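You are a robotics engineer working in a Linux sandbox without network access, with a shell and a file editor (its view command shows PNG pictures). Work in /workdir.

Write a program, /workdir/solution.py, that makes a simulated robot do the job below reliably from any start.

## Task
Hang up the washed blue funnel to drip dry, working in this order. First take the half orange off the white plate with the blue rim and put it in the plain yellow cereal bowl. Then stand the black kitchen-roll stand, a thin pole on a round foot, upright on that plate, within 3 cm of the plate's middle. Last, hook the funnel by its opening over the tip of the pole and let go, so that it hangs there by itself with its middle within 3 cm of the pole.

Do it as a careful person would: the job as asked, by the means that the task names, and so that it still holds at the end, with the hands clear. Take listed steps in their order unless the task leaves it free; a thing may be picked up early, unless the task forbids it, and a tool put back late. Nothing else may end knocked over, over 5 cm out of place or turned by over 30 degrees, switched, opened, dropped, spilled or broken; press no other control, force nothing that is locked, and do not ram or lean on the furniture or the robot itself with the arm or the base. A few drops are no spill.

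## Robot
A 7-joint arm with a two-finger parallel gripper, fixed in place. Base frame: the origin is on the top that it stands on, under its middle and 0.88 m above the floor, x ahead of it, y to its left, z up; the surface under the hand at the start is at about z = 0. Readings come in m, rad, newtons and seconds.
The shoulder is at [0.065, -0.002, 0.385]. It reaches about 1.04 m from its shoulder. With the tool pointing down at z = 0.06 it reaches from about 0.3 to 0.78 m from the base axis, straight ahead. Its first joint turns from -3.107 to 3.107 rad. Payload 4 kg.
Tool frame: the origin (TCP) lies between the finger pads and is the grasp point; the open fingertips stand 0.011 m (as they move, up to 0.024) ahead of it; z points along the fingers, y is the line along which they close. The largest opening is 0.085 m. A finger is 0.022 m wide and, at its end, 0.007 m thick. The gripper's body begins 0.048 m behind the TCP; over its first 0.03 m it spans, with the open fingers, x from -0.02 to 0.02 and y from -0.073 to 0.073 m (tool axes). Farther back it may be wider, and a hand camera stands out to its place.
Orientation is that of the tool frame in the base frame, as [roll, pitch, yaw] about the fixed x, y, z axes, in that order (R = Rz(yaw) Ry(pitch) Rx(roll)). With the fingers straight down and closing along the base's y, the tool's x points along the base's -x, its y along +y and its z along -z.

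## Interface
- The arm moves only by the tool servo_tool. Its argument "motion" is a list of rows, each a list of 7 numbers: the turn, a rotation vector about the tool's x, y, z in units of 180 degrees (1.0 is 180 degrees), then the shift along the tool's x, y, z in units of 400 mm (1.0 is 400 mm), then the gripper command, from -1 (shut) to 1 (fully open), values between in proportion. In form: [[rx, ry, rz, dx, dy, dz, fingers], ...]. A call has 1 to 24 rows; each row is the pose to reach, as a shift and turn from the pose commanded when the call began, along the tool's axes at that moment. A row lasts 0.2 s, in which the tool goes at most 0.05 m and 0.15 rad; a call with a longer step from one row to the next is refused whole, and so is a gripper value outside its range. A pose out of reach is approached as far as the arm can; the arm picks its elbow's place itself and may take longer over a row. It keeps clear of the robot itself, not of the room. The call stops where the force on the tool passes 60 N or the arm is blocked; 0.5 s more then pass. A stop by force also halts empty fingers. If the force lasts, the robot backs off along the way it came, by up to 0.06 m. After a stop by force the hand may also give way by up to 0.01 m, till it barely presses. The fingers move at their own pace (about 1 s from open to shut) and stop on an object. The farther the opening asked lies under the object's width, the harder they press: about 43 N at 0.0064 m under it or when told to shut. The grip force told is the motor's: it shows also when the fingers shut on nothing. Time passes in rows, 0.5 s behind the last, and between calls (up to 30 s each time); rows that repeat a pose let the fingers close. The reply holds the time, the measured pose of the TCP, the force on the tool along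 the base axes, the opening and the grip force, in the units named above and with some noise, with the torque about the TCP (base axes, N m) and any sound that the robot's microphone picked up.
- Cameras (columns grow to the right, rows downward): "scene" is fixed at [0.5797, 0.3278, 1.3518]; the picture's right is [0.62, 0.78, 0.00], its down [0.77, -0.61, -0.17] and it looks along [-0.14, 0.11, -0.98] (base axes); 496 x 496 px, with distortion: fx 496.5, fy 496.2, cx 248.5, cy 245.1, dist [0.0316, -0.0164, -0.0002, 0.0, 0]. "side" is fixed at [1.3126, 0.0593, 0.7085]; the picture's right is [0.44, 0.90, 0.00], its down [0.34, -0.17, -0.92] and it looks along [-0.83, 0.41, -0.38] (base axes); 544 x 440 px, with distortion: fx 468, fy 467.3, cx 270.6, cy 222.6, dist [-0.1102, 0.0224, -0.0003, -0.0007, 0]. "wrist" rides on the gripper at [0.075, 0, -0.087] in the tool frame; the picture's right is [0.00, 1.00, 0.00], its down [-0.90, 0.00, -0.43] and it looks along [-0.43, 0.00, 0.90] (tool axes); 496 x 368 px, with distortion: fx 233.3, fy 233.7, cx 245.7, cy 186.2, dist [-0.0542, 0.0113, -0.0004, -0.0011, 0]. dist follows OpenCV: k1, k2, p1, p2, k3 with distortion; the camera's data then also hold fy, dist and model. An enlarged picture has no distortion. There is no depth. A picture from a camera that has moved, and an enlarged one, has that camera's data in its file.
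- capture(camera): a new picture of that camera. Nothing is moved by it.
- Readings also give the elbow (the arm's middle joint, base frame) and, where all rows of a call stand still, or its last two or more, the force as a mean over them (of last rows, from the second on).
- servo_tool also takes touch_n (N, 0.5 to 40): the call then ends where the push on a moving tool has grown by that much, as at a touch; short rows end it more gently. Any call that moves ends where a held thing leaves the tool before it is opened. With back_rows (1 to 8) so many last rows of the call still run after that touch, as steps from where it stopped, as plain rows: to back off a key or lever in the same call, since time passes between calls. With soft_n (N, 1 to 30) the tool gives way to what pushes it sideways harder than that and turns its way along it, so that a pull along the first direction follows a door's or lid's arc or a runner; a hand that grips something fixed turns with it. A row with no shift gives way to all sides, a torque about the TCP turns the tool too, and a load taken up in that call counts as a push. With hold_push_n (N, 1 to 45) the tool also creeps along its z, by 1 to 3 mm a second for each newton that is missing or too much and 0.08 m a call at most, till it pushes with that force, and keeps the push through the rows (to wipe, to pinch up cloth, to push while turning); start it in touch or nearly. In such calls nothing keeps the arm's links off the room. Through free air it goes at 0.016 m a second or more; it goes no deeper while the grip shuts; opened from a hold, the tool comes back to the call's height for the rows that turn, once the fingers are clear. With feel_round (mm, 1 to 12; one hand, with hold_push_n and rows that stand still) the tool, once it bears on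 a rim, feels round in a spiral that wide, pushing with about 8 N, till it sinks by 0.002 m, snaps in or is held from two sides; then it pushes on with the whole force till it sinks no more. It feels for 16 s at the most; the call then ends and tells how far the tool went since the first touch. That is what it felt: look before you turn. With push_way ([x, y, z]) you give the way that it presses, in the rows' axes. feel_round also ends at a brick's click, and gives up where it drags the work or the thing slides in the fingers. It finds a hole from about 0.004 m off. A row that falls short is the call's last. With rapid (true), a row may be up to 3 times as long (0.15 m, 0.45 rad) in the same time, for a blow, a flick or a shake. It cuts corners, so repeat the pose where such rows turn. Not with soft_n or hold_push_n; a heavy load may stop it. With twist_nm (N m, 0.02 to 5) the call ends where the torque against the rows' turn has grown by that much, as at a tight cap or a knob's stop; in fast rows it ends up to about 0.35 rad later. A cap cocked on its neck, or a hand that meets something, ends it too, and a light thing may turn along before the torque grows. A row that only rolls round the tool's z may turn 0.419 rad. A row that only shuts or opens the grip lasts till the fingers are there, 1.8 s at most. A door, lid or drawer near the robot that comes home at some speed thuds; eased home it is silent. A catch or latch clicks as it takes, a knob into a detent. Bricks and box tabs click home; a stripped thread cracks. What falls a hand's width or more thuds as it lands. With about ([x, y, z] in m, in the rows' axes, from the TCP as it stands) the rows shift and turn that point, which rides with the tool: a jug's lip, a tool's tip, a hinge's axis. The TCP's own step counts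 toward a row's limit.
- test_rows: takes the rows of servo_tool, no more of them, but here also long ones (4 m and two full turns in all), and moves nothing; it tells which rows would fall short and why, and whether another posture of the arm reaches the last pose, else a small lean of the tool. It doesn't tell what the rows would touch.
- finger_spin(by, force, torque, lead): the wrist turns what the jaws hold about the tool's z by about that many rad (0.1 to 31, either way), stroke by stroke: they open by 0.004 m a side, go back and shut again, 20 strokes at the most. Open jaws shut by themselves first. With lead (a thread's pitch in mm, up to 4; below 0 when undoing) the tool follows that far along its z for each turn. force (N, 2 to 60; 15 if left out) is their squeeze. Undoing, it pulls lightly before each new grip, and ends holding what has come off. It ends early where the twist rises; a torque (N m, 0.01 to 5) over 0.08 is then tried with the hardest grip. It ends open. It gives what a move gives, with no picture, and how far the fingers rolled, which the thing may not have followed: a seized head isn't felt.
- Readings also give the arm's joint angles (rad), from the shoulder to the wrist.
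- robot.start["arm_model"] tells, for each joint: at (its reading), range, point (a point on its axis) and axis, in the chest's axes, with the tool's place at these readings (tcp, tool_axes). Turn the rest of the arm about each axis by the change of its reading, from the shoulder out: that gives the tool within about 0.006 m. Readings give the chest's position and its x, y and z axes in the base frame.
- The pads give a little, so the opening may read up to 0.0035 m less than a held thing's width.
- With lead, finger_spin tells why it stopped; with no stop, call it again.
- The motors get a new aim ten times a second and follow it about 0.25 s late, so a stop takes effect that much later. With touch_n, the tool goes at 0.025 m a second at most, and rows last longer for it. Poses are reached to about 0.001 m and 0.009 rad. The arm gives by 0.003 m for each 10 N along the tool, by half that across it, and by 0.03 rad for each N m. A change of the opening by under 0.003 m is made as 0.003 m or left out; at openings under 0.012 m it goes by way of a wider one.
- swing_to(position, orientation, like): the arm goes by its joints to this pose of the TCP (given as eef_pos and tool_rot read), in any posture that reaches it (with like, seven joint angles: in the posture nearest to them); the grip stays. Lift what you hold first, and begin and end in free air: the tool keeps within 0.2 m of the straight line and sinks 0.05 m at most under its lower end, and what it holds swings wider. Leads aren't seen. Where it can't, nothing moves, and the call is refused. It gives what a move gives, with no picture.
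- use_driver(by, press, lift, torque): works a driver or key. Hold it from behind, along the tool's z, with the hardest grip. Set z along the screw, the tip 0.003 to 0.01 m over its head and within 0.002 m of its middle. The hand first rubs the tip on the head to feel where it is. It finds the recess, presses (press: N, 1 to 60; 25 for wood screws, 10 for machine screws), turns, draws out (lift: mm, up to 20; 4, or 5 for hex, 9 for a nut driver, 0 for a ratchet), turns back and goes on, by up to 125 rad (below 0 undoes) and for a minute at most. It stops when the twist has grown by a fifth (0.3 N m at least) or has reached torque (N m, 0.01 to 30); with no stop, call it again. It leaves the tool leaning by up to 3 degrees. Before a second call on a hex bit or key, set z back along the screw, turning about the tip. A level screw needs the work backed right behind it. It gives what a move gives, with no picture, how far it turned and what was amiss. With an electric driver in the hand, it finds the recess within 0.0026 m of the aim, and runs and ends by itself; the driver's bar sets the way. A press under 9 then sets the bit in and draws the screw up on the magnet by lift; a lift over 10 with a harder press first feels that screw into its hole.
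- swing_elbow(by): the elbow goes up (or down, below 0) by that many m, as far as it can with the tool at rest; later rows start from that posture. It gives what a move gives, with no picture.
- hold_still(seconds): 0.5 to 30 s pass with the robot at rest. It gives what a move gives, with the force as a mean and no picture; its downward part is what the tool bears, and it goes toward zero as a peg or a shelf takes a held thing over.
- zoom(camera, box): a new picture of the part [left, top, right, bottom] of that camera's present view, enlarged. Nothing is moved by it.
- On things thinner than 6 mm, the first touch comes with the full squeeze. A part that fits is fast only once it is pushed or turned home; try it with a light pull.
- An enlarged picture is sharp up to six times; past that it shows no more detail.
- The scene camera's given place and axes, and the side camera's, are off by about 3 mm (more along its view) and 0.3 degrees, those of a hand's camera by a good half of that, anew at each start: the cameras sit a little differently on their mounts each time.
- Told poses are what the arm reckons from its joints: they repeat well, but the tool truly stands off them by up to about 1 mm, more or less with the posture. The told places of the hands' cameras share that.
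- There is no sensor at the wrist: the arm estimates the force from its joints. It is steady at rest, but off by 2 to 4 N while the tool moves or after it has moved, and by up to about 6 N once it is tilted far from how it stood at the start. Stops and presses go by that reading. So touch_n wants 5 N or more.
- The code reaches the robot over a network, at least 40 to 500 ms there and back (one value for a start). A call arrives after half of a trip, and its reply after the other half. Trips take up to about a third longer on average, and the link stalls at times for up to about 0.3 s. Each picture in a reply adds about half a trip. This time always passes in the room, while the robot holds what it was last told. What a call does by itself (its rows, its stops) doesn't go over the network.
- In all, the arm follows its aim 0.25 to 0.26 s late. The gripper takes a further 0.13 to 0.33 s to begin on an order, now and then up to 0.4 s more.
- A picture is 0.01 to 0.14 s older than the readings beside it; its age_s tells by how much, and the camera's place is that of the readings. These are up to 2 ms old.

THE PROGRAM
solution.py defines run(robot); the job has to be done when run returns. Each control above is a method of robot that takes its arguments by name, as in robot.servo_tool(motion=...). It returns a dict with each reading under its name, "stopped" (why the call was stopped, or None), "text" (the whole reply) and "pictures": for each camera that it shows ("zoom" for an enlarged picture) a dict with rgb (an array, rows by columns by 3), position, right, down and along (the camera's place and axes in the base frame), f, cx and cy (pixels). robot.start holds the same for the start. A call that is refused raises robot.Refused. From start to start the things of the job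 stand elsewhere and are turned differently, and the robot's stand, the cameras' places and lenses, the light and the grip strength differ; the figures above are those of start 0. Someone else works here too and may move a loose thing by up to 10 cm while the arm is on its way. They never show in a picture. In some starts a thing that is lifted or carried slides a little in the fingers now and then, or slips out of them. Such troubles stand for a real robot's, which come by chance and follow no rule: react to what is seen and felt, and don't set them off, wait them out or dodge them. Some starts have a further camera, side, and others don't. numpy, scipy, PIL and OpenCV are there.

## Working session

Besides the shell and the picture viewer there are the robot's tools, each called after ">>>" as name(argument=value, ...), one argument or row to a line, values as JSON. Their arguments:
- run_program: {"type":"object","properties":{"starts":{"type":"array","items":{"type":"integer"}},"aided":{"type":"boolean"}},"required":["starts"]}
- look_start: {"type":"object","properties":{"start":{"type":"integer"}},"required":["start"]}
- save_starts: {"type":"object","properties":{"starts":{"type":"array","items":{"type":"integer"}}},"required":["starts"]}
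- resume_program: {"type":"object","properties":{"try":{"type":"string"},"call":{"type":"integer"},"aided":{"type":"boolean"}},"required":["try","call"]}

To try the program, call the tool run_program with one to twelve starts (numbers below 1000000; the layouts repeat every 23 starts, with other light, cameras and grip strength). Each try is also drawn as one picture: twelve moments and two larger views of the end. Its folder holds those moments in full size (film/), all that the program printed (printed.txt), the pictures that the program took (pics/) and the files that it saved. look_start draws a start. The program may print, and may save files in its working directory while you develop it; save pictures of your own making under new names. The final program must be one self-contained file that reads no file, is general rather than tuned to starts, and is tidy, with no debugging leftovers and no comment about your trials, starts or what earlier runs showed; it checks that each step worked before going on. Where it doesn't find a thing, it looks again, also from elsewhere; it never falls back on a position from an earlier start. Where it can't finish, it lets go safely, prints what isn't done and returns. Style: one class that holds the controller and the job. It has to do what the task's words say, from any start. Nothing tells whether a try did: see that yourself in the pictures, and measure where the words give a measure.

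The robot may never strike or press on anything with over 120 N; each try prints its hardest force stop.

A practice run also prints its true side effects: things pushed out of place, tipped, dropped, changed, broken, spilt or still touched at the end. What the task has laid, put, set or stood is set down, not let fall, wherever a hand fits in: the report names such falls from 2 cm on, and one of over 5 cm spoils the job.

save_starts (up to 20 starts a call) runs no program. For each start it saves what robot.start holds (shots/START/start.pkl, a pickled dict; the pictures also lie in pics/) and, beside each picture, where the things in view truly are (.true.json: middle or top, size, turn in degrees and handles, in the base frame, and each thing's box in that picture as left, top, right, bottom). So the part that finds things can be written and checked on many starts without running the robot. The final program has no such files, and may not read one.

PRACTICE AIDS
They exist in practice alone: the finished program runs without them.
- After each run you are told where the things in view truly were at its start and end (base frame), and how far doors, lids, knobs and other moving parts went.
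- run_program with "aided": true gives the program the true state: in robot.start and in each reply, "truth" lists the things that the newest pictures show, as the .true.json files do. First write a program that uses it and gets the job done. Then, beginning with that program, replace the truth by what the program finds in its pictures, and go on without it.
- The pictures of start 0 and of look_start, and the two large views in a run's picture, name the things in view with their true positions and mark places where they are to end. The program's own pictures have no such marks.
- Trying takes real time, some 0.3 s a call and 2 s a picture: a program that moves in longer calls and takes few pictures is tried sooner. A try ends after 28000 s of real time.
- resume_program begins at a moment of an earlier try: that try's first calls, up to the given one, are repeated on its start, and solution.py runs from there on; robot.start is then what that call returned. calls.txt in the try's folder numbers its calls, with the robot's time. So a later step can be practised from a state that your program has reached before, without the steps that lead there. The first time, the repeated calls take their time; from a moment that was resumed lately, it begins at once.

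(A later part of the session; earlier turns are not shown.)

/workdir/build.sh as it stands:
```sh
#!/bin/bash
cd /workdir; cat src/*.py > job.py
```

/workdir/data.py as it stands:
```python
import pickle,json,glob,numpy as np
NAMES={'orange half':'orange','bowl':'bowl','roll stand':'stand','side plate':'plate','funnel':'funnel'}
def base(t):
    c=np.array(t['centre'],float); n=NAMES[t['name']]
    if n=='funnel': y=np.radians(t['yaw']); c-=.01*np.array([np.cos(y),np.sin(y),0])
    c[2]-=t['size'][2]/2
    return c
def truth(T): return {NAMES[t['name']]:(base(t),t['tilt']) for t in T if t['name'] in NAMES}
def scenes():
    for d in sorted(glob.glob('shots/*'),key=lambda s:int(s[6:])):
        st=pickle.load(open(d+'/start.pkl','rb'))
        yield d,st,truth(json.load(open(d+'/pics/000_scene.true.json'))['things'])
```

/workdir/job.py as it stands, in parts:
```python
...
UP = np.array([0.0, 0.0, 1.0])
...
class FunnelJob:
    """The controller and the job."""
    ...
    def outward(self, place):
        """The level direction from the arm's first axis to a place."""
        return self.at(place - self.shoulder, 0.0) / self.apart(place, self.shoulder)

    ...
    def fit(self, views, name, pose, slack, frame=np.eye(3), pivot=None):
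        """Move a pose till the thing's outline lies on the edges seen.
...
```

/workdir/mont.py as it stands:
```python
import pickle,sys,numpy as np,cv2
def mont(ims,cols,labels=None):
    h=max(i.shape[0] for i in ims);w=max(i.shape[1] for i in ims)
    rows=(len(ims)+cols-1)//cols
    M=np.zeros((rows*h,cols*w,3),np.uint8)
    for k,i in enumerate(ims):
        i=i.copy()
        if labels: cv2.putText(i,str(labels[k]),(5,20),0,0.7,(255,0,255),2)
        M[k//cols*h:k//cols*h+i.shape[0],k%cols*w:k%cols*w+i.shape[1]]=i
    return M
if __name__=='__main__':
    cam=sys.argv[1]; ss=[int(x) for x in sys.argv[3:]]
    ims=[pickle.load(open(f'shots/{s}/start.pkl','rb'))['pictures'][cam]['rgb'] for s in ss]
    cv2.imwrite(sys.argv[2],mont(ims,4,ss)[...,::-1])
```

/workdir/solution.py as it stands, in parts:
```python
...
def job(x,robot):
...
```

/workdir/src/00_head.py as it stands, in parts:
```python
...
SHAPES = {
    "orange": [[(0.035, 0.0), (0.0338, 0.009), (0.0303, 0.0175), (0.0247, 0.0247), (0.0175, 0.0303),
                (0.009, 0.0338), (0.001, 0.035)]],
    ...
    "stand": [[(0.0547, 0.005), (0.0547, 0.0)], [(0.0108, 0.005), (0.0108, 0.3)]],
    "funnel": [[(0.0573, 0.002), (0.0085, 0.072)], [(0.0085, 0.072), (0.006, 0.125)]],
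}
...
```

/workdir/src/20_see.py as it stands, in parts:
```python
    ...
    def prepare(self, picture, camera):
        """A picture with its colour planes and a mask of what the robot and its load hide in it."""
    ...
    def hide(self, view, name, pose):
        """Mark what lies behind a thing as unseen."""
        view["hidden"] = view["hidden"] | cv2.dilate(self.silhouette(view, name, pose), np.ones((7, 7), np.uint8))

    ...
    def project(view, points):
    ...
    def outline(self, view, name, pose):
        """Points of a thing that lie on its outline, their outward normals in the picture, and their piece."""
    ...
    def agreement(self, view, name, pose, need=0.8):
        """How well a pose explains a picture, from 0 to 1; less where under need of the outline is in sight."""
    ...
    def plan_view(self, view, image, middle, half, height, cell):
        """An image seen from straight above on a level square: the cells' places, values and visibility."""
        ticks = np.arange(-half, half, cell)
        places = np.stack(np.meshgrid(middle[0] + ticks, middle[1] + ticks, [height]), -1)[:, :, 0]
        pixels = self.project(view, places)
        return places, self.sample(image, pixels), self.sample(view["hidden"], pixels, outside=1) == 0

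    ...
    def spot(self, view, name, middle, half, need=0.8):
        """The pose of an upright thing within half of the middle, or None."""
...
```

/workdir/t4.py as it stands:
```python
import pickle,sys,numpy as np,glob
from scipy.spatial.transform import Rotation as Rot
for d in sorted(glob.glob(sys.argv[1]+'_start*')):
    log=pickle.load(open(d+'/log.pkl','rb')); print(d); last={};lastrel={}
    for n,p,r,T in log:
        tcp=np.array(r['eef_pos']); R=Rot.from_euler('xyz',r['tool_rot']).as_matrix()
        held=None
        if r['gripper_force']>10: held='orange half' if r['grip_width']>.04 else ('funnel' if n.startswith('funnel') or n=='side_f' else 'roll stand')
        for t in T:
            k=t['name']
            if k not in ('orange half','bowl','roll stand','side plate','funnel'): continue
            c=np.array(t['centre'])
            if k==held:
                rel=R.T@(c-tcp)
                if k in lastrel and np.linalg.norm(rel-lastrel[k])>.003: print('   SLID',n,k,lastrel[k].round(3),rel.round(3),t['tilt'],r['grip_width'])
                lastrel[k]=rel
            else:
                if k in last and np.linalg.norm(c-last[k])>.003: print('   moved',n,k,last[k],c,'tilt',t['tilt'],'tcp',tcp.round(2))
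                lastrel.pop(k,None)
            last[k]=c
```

View /workdir/start0/pics/000_scene.png

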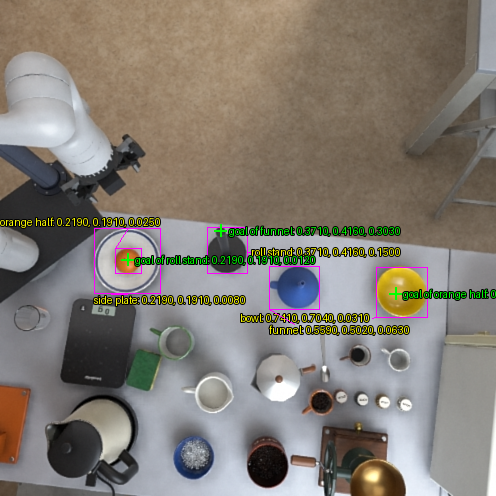

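View /workdir/start0/pics/000_side.png

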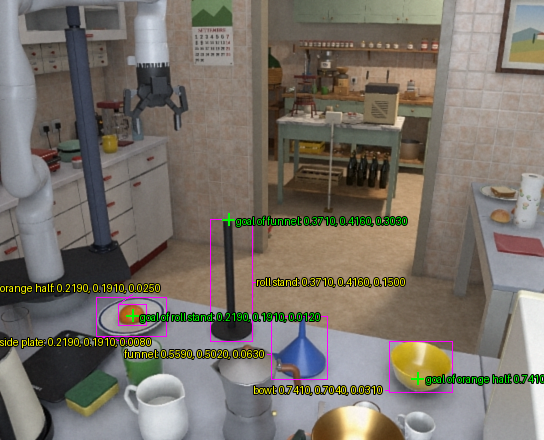

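```bash
cd /workdir; cat > t10.py <<'E'
from data import *; import job,time,cv2,sys; from job import UP
from mont import mont
class R: pass
ims=[];names=[]
for d,tags in [('runs/006_start1',['orange_above','orange_at','orange_up','funnel_above','funnel_at','funnel_high']),('runs/006_start3',['orange_at','funnel_at','stand_up'])]:
    r=R(); r.start=pickle.load(open('shots/%s/start.pkl'%d.split('start')[1],'rb')); J=job.FunnelJob(r)
    for tag,p,st,T0 in pickle.load(open(d+'/log.pkl','rb')):
        if tag not in tags: continue
        J.state=st; T=truth(T0); v=J.prepare(p,'wrist'); n=tag.split('_')[0]
        pose=J.fit([v],n,(T[n][0],UP),[.01,.01,.001,.02,.02,.001])
        pts,_,_=J.outline(v,n,pose); im=p['rgb'].copy()
        for q in J.project(v,pts): cv2.circle(im,np.round(q).astype(int).tolist(),0,(0,255,0),-1)
        ims.append(im); names.append(tag); print(tag,[t['size'] for t in T0 if NAMES.get(t['name'])==n],(pose[0]-T[n][0]).round(4),T[n][0].round(4))
cv2.imwrite('tmp/a.png',mont(ims,3,names)[...,::-1])
E
./build.sh; python3 t10.py; python3 t4.py runs/006 | tail -40
```

```text
orange_above [[0.07, 0.07, 0.035]] [ 0.0018 -0.0002 -0.002 ] [0.219  0.191  0.0075]
orange_at [[0.07, 0.07, 0.035]] [ 0.0018 -0.0005 -0.0005] [0.219  0.191  0.0075]
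orange_up [[0.07, 0.07, 0.035]] [-0.     -0.     -0.0007] [0.219  0.19   0.0415]
funnel_above [[0.135, 0.115, 0.125]] [ 0.0009 -0.0001  0.0016] [5.661e-01 5.091e-01 5.000e-04]
funnel_at [[0.135, 0.115, 0.125]] [ 0.0015  0.0007 -0.0007] [5.661e-01 5.091e-01 5.000e-04]
funnel_high [[0.135, 0.115, 0.125]] [0.0016 0.001  0.0004] [0.3464 0.3437 0.3385]
orange_at [[0.07, 0.07, 0.035]] [-0.0007  0.0029  0.0017] [0.219  0.191  0.0075]
stand_up [[0.11, 0.11, 0.3]] [-0.0013  0.0035  0.0004] [0.406 0.268 0.045]
funnel_at [[0.135, 0.115, 0.125]] [-0.0018  0.0037  0.0011] [5.661e-01 5.091e-01 5.000e-04]
   moved parked roll stand [ 0.505 -0.11   0.163] [ 0.504 -0.109  0.15 ] tilt 0 tcp [ 0.5  -0.11  0.42]
   SLID bowl_above orange half [-0.002 -0.     0.002] [-0.004  0.     0.005] 61 0.0653
   SLID bowl_near orange half [-0.004  0.     0.005] [0.001 0.    0.003] 61 0.0653
   moved bowl_done orange half [ 1.027 -0.021  0.06 ] [ 1.028 -0.019  0.023] tilt 169 tcp [ 0.99 -0.02  0.16]
   SLID stand_over roll stand [0.001 0.001 0.125] [-0.002 -0.     0.126] 1 0.0215
runs/006_start3
   moved parked roll stand [0.406 0.268 0.163] [0.405 0.268 0.15 ] tilt 0 tcp [0.41 0.27 0.42]
   moved bowl_done orange half [0.632 0.705 0.053] [0.635 0.709 0.026] tilt 5 tcp [0.61 0.68 0.16]
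runs/006_start4
   moved parked roll stand [0.479 0.336 0.163] [0.479 0.336 0.15 ] tilt 0 tcp [0.48 0.34 0.42]
   SLID bowl_above orange half [-0.    -0.     0.003] [ 0.007 -0.    -0.001] 55 0.0657
   SLID bowl_near orange half [ 0.007 -0.    -0.001] [-0.    -0.     0.003] 55 0.0657
   moved bowl_done orange half [0.685 0.729 0.061] [0.673 0.721 0.023] tilt 169 tcp [0.66 0.71 0.16]
runs/006_start5
   moved parked roll stand [0.373 0.454 0.162] [0.373 0.453 0.15 ] tilt 0 tcp [0.37 0.45 0.42]
   SLID bowl_above orange half [-0.001  0.     0.003] [ 0.007 -0.001  0.005] 55 0.0633
   SLID bowl_near orange half [ 0.007 -0.001  0.005] [-0.     0.     0.008] 55 0.0633
   moved bowl_done orange half [0.743 0.683 0.055] [0.754 0.694 0.038] tilt 32 tcp [0.72 0.66 0.16]
   SLID stand_over roll stand [0.001 0.    0.165] [ 0.042 -0.002  0.159] 16 0.0216
   moved stand_over side plate [0.219 0.191 0.008] [0.21  0.172 0.01 ] tilt 2 tcp [0.22 0.19 0.32]
   SLID stand_down roll stand [ 0.042 -0.002  0.159] [ 0.039 -0.002  0.16 ] 15 0.0216
   moved stand_down side plate [0.21  0.172 0.01 ] [0.199 0.151 0.009] tilt 1 tcp [0.21 0.17 0.32]
   moved stand_done roll stand [0.235 0.203 0.159] [0.261 0.237 0.15 ] tilt 0 tcp [0.21 0.17 0.42]
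   SLID funnel_near funnel [-0.011 -0.002  0.041] [-0.012 -0.002  0.045] 0 0.0177
runs/006_start6
   moved parked roll stand [0.299 0.365 0.162] [0.298 0.365 0.15 ] tilt 0 tcp [0.3  0.36 0.42]
   moved bowl_done orange half [0.74  0.645 0.055] [0.742 0.649 0.026] tilt 4 tcp [0.72 0.62 0.16]
   moved funnel_at funnel [0.559 0.502 0.063] [0.504 0.45  0.063] tilt 0 tcp [0.57 0.51 0.1 ]
   SLID funnel_high funnel [-0.088 -0.002  0.076] [0.115 0.054 0.378] 0 0.0
   SLID funnel_near funnel [0.115 0.054 0.378] [0.246 0.056 0.382] 0 0.0
   SLID funnel_over funnel [0.246 0.056 0.382] [0.317 0.052 0.382] 0 0.0
   SLID funnel_down funnel [0.317 0.052 0.382] [0.319 0.052 0.274] 0 0.0
runs/006_start8
   moved parked roll stand [0.513 0.344 0.163] [0.512 0.344 0.15 ] tilt 0 tcp [0.51 0.34 0.42]
   moved bowl_done orange half [0.663 0.655 0.054] [0.665 0.658 0.026] tilt 3 tcp [0.64 0.63 0.16]
runs/006_start9
   moved parked roll stand [0.478 0.359 0.161] [0.478 0.359 0.15 ] tilt 0 tcp [0.48 0.36 0.42]
   SLID bowl_above orange half [-0.001  0.     0.003] [-0.009  0.001  0.005] 56 0.0652
   SLID bowl_near orange half [-0.009  0.001  0.005] [-0.001 -0.     0.002] 56 0.0652
   moved bowl_done orange half [0.665 0.751 0.059] [0.678 0.767 0.038] tilt 36 tcp [0.64 0.73 0.16]
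```

View /workdir/tmp/a.png

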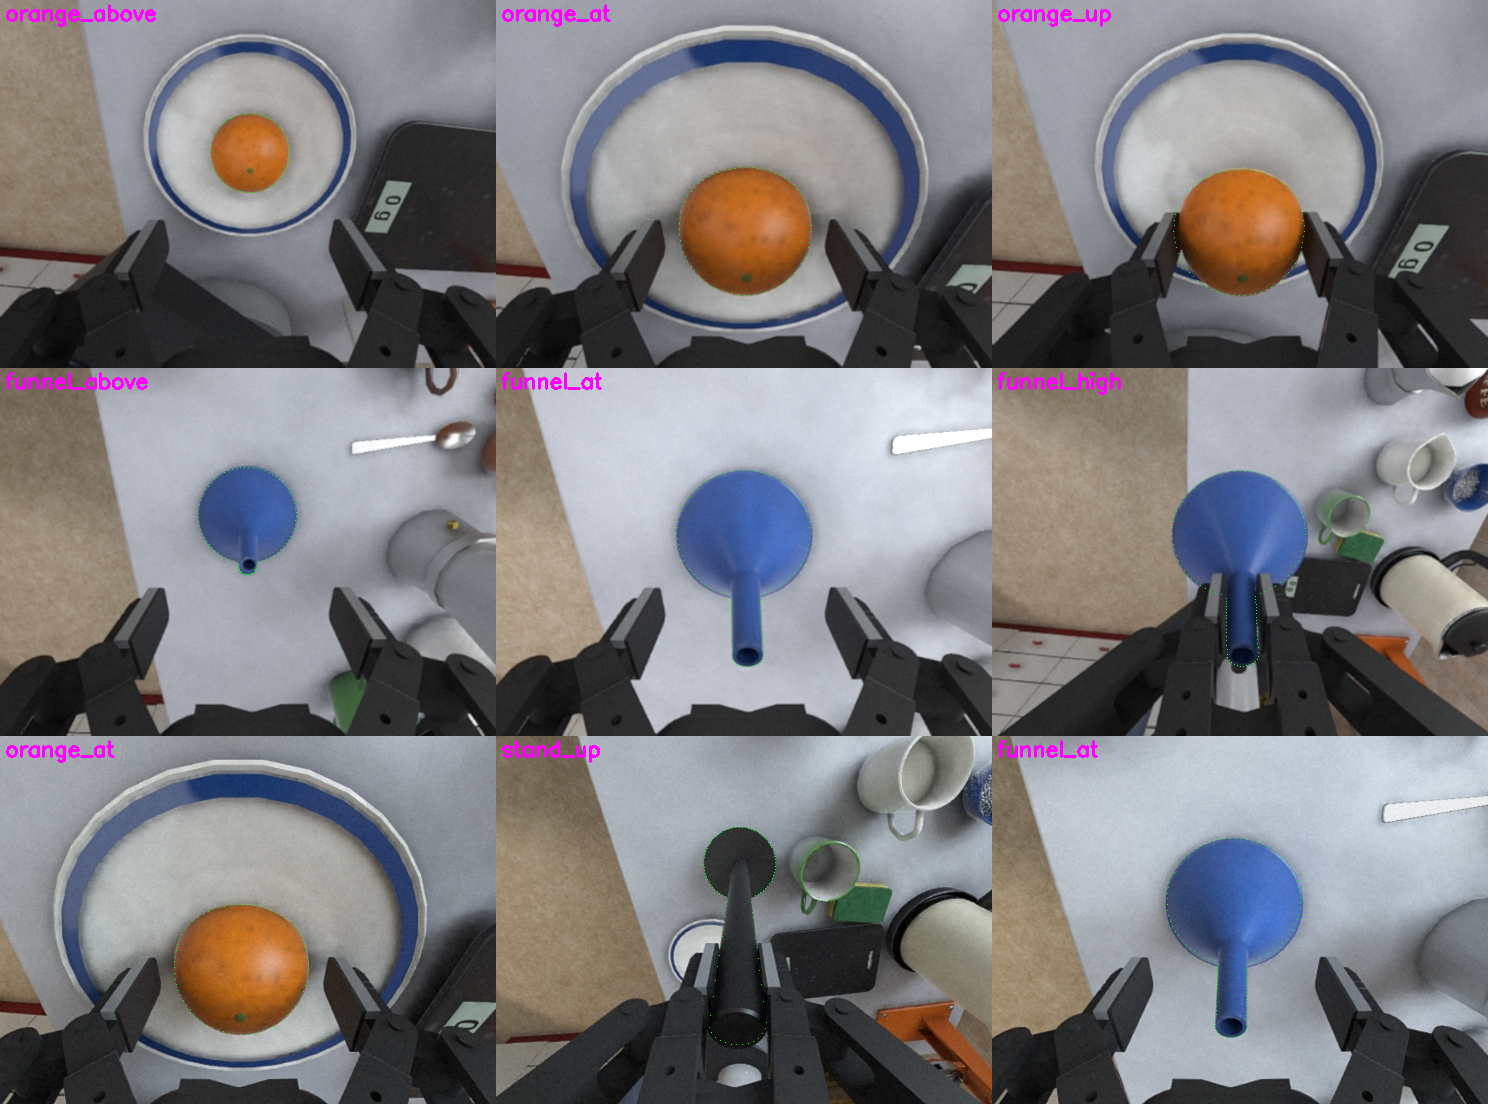

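```bash
cd /workdir; cat > t11.py <<'E'
from data import *; import job,time,cv2,sys; from job import UP
class R: pass
V={'orange':[],'funnel':[]}
for d in sorted(glob.glob('runs/006*')):
    r=R(); r.start=pickle.load(open('shots/%s/start.pkl'%d.split('start')[1],'rb')); J=job.FunnelJob(r)
    for tag,p,st,T0 in pickle.load(open(d+'/log.pkl','rb')):
        if tag in ['orange_above','orange_at','funnel_above','funnel_at']:
            J.state=st; T=truth(T0); n=tag.split('_')[0]; V[n].append((J.prepare(p,'wrist'),T[n][0]))
def score(n):
    m=[];z=[];x=[]
    for v,b in V[n]:
        pose=J.fit([v],n,(b,UP),[.01,.01,1e-4,1e-4,1e-4,1e-4]); m.append(J.agreement(v,n,pose,.4))
        pose=J.fit([v],n,(b,UP),[.01,.01,.01,1e-4,1e-4,1e-4]); z.append(pose[0][2]-b[2]); x.append((pose[0]-b)@J.outward(b))
    return np.round([np.median(m),min(m),np.median(z)*1000,np.median(x)*1000],2)
a=np.radians([0,15,30,45,60,75,88])
for r in (.0345,.035,.0355):
  for h in (.033,.034,.035):
    job.SHAPES['orange']=[list(zip(r*np.cos(a),h*np.sin(a)))]; print(r,h,score('orange'))
for lip in ([(.0573,.002)],[(.0575,0),(.0575,.004)],[(.056,0),(.056,.004)],[(.056,.001)],[(.055,0),(.055,.004)]):
  for sp in ((.0085,.072,.006),(.009,.072,.0065),(.008,.072,.0065),(.009,.068,.0065)):
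    job.SHAPES['funnel']=[lip+[sp[:2]],[sp[:2],(sp[2],.125)]]; print(lip,sp,score('funnel'))
E
time python3 t11.py
```

```text
0.0345 0.033 [0.97 0.67 1.57 0.68]
0.0345 0.034 [0.98 0.75 0.95 0.47]
0.0345 0.035 [0.99 0.78 0.03 0.22]
0.035 0.033 [ 0.94  0.76 -0.54 -0.35]
0.035 0.034 [ 0.97  0.67 -1.11 -0.58]
0.035 0.035 [ 0.97  0.66 -1.67 -0.78]
0.0355 0.033 [ 0.89  0.61 -2.7  -1.37]
0.0355 0.034 [ 0.88  0.52 -3.34 -1.61]
0.0355 0.035 [ 0.83  0.5  -3.88 -1.84]
[(0.0573, 0.002)] (0.0085, 0.072, 0.006) [0.81 0.59 2.64 0.09]
[(0.0573, 0.002)] (0.009, 0.072, 0.0065) [0.76 0.59 2.07 0.05]
[(0.0573, 0.002)] (0.008, 0.072, 0.0065) [0.8  0.59 2.5  0.05]
[(0.0573, 0.002)] (0.009, 0.068, 0.0065) [0.78 0.59 2.53 0.07]
[(0.0575, 0), (0.0575, 0.004)] (0.0085, 0.072, 0.006) [ 0.9   0.69  0.96 -0.34]
[(0.0575, 0), (0.0575, 0.004)] (0.009, 0.072, 0.0065) [ 0.87  0.64  0.45 -0.36]
[(0.0575, 0), (0.0575, 0.004)] (0.008, 0.072, 0.0065) [ 0.9   0.71  0.8  -0.35]
[(0.0575, 0), (0.0575, 0.004)] (0.009, 0.068, 0.0065) [ 0.88  0.75  0.84 -0.35]
[(0.056, 0), (0.056, 0.004)] (0.0085, 0.072, 0.006) [0.7  0.5  4.23 1.33]
[(0.056, 0), (0.056, 0.004)] (0.009, 0.072, 0.0065) [0.7  0.5  3.77 1.31]
[(0.056, 0), (0.056, 0.004)] (0.008, 0.072, 0.0065) [0.72 0.5  4.17 1.44]
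[(0.056, 0), (0.056, 0.004)] (0.009, 0.068, 0.0065) [0.71 0.5  4.15 1.31]
[(0.056, 0.001)] (0.0085, 0.072, 0.006) [0.64 0.44 4.91 1.44]
[(0.056, 0.001)] (0.009, 0.072, 0.0065) [0.65 0.44 4.66 1.33]
[(0.056, 0.001)] (0.008, 0.072, 0.0065) [0.65 0.44 5.16 1.35]
[(0.056, 0.001)] (0.009, 0.068, 0.0065) [0.64 0.44 5.65 1.44]
[(0.055, 0), (0.055, 0.004)] (0.0085, 0.072, 0.006) [0.59 0.44 6.78 2.51]
[(0.055, 0), (0.055, 0.004)] (0.009, 0.072, 0.0065) [0.59 0.42 6.33 2.55]
[(0.055, 0), (0.055, 0.004)] (0.008, 0.072, 0.0065) [0.6  0.42 6.42 2.5 ]
[(0.055, 0), (0.055, 0.004)] (0.009, 0.068, 0.0065) [0.59 0.42 6.92 2.54]
real	0m19.142s
user	0m18.791s
sys	0m0.524s
```

```bash
cd /workdir; sed -i '/^a=np.radians/,$d' t11.py; cat >> t11.py <<'E'
for lip in ([(.0575,0),(.0575,.004)],[(.058,0),(.058,.004)],[(.0575,0),(.0575,.006)]):
  for sp in ((.0085,.07,.0055),(.0075,.072,.006),(.0075,.072,.0055),(.007,.072,.007),(.008,.066,.006),(.008,.076,.006)):
    job.SHAPES['funnel']=[lip+[sp[:2]],[sp[:2],(sp[2],.125)]]; print(lip,sp,score('funnel'))
E
time python3 t11.py; python3 - <<'E'
import cv2,pickle
log=pickle.load(open('/workdir/runs/006_start1/log.pkl','rb'))
ims=[cv2.resize(l[1]['rgb'],(500,500)) for l in log if l[0] in ('side_f','side_in')]
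cv2.imwrite('/workdir/tmp/a.png',cv2.hconcat(ims)[...,::-1])
E
```

```text
[(0.0575, 0), (0.0575, 0.004)] (0.0085, 0.07, 0.0055) [ 0.91  0.7   1.24 -0.33]
[(0.0575, 0), (0.0575, 0.004)] (0.0075, 0.072, 0.006) [ 0.9   0.7   1.23 -0.33]
[(0.0575, 0), (0.0575, 0.004)] (0.0075, 0.072, 0.0055) [ 0.9   0.69  1.21 -0.31]
[(0.0575, 0), (0.0575, 0.004)] (0.007, 0.072, 0.007) [ 0.87  0.73  0.56 -0.33]
[(0.0575, 0), (0.0575, 0.004)] (0.008, 0.066, 0.006) [ 0.89  0.69  1.15 -0.35]
[(0.0575, 0), (0.0575, 0.004)] (0.008, 0.076, 0.006) [ 0.89  0.69  1.07 -0.36]
[(0.058, 0), (0.058, 0.004)] (0.0085, 0.07, 0.0055) [ 0.92  0.77  0.02 -0.95]
[(0.058, 0), (0.058, 0.004)] (0.0075, 0.072, 0.006) [ 0.93  0.74 -0.4  -0.97]
[(0.058, 0), (0.058, 0.004)] (0.0075, 0.072, 0.0055) [ 0.92  0.75 -0.27 -0.94]
[(0.058, 0), (0.058, 0.004)] (0.007, 0.072, 0.007) [ 0.9   0.69 -0.95 -0.97]
[(0.058, 0), (0.058, 0.004)] (0.008, 0.066, 0.006) [ 0.91  0.74 -0.39 -0.97]
[(0.058, 0), (0.058, 0.004)] (0.008, 0.076, 0.006) [ 0.91  0.75 -0.72 -1.  ]
[(0.0575, 0), (0.0575, 0.006)] (0.0085, 0.07, 0.0055) [ 0.92  0.75  0.11 -0.42]
[(0.0575, 0), (0.0575, 0.006)] (0.0075, 0.072, 0.006) [ 0.93  0.73  0.01 -0.43]
[(0.0575, 0), (0.0575, 0.006)] (0.0075, 0.072, 0.0055) [ 0.92  0.75  0.01 -0.41]
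[(0.0575, 0), (0.0575, 0.006)] (0.007, 0.072, 0.007) [ 0.92  0.69 -0.72 -0.42]
[(0.0575, 0), (0.0575, 0.006)] (0.008, 0.066, 0.006) [ 0.92  0.74  0.01 -0.43]
[(0.0575, 0), (0.0575, 0.006)] (0.008, 0.076, 0.006) [ 0.92  0.73 -0.31 -0.45]
real	0m13.450s
user	0m13.292s
sys	0m0.372s
```

View /workdir/tmp/a.png

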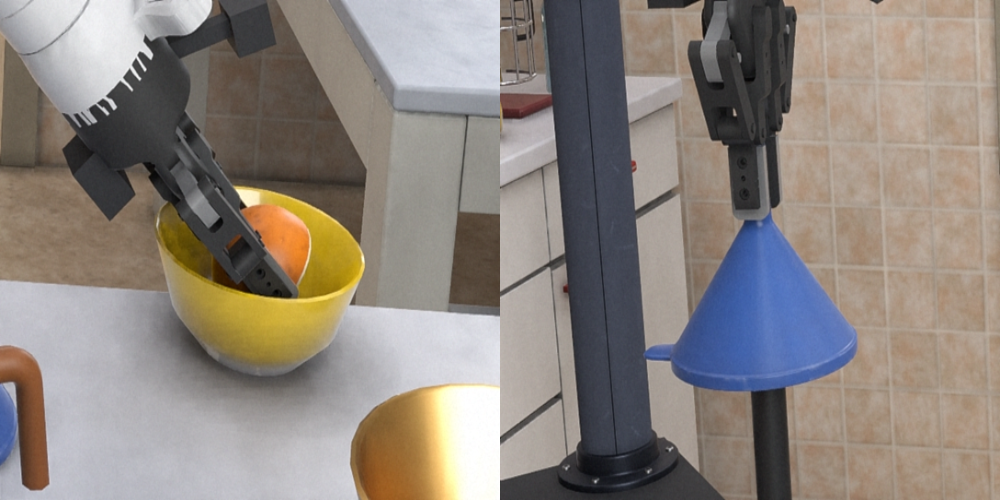

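```bash
cd /workdir; python3 - <<'E'
s=open('src/00_head.py').read()
a=s.index('    "orange": [['); b=s.index('    "bowl"')
s=s[:a]+'''    "orange": [[(0.0345, 0.0), (0.0333, 0.009), (0.0299, 0.0175), (0.0244, 0.0247), (0.0172, 0.0303),
                (0.009, 0.0338), (0.001, 0.035)]],
'''+s[b:]
s=s.replace('[[(0.0573, 0.002), (0.0085, 0.072)], [(0.0085, 0.072), (0.006, 0.125)]]','[[(0.0575, 0.0), (0.0575, 0.006), (0.008, 0.072)], [(0.008, 0.072), (0.006, 0.125)]]')
open('src/00_head.py','w').write(s)
E
./build.sh; cat > t12.py <<'E'
from data import *; import job,time,cv2,sys; from job import UP
from mont import mont
class R: pass
ims=[];names=[]
for d in sorted(glob.glob('runs/006*'))[:6]:
    r=R(); r.start=pickle.load(open('shots/%s/start.pkl'%d.split('start')[1],'rb')); J=job.FunnelJob(r)
    vs=J.prepare(r.start['pictures']['scene'],'scene')
    for n in ['plate','orange','bowl','funnel','stand']: J.known[n]=J.spot(vs,n,J.shoulder,1.15)
    for n,p in J.known.items(): J.hide(vs,n,p)
    tag,p,st,T0=pickle.load(open(d+'/log.pkl','rb'))[0]
    J.state=st; vw=J.prepare(p,'wrist')
    for n in ['plate','orange','funnel','stand']: J.known[n]=J.spot(vw,n,J.known[n][0],.15,.4) or J.known[n]
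    for n,p in J.known.items(): J.hide(vw,n,p)
    mid=J.known['stand'][0]; B=[]
    for v in (vs,vw):
        places,rgb,seen=J.plan_view(v,cv2.GaussianBlur(v['rgb'],(0,0),1.0),mid,.5,0.,.004)
        ring=seen&(np.abs(np.linalg.norm(places-mid,axis=2)-.085)<.015)
        ratio=np.log((rgb+.01)/(np.median(rgb[ring],0)+.01)); light=ratio.mean(-1); off=np.abs(ratio-light[...,None]).max(-1)
        edge=np.hypot(*np.gradient(light))
        bare=seen&(off<.05)&(np.abs(light)<.5)&(edge<.04); B.append(bare)
        im=(rgb*255).astype(np.uint8); im[bare]=im[bare]*[.6,1,.6]; ims.append(im); names.append(d[5:])
    ims.append(np.stack([B[0],B[1],B[1]],-1).astype(np.uint8)*255); names.append('')
cv2.imwrite('tmp/a.png',mont(ims,6,names)[...,::-1])
print(r.start['arm_model']['range'])
E
python3 t12.py; cat mont.py
```

```text
[[-3.05433, 3.05433], [-2.19911, 2.19911], [-3.05433, 3.05433], [0.03491, 2.53073], [-3.05433, 3.05433], [-2.04204, 2.04204], [-3.05433, 3.05433]]
import pickle,sys,numpy as np,cv2
def mont(ims,cols,labels=None):
    h=max(i.shape[0] for i in ims);w=max(i.shape[1] for i in ims)
    rows=(len(ims)+cols-1)//cols
    M=np.zeros((rows*h,cols*w,3),np.uint8)
    for k,i in enumerate(ims):
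        i=i.copy()
        if labels: cv2.putText(i,str(labels[k]),(5,20),0,0.7,(255,0,255),2)
        M[k//cols*h:k//cols*h+i.shape[0],k%cols*w:k%cols*w+i.shape[1]]=i
    return M
if __name__=='__main__':
    cam=sys.argv[1]; ss=[int(x) for x in sys.argv[3:]]
    ims=[pickle.load(open(f'shots/{s}/start.pkl','rb'))['pictures'][cam]['rgb'] for s in ss]
    cv2.imwrite(sys.argv[2],mont(ims,4,ss)[...,::-1])
```

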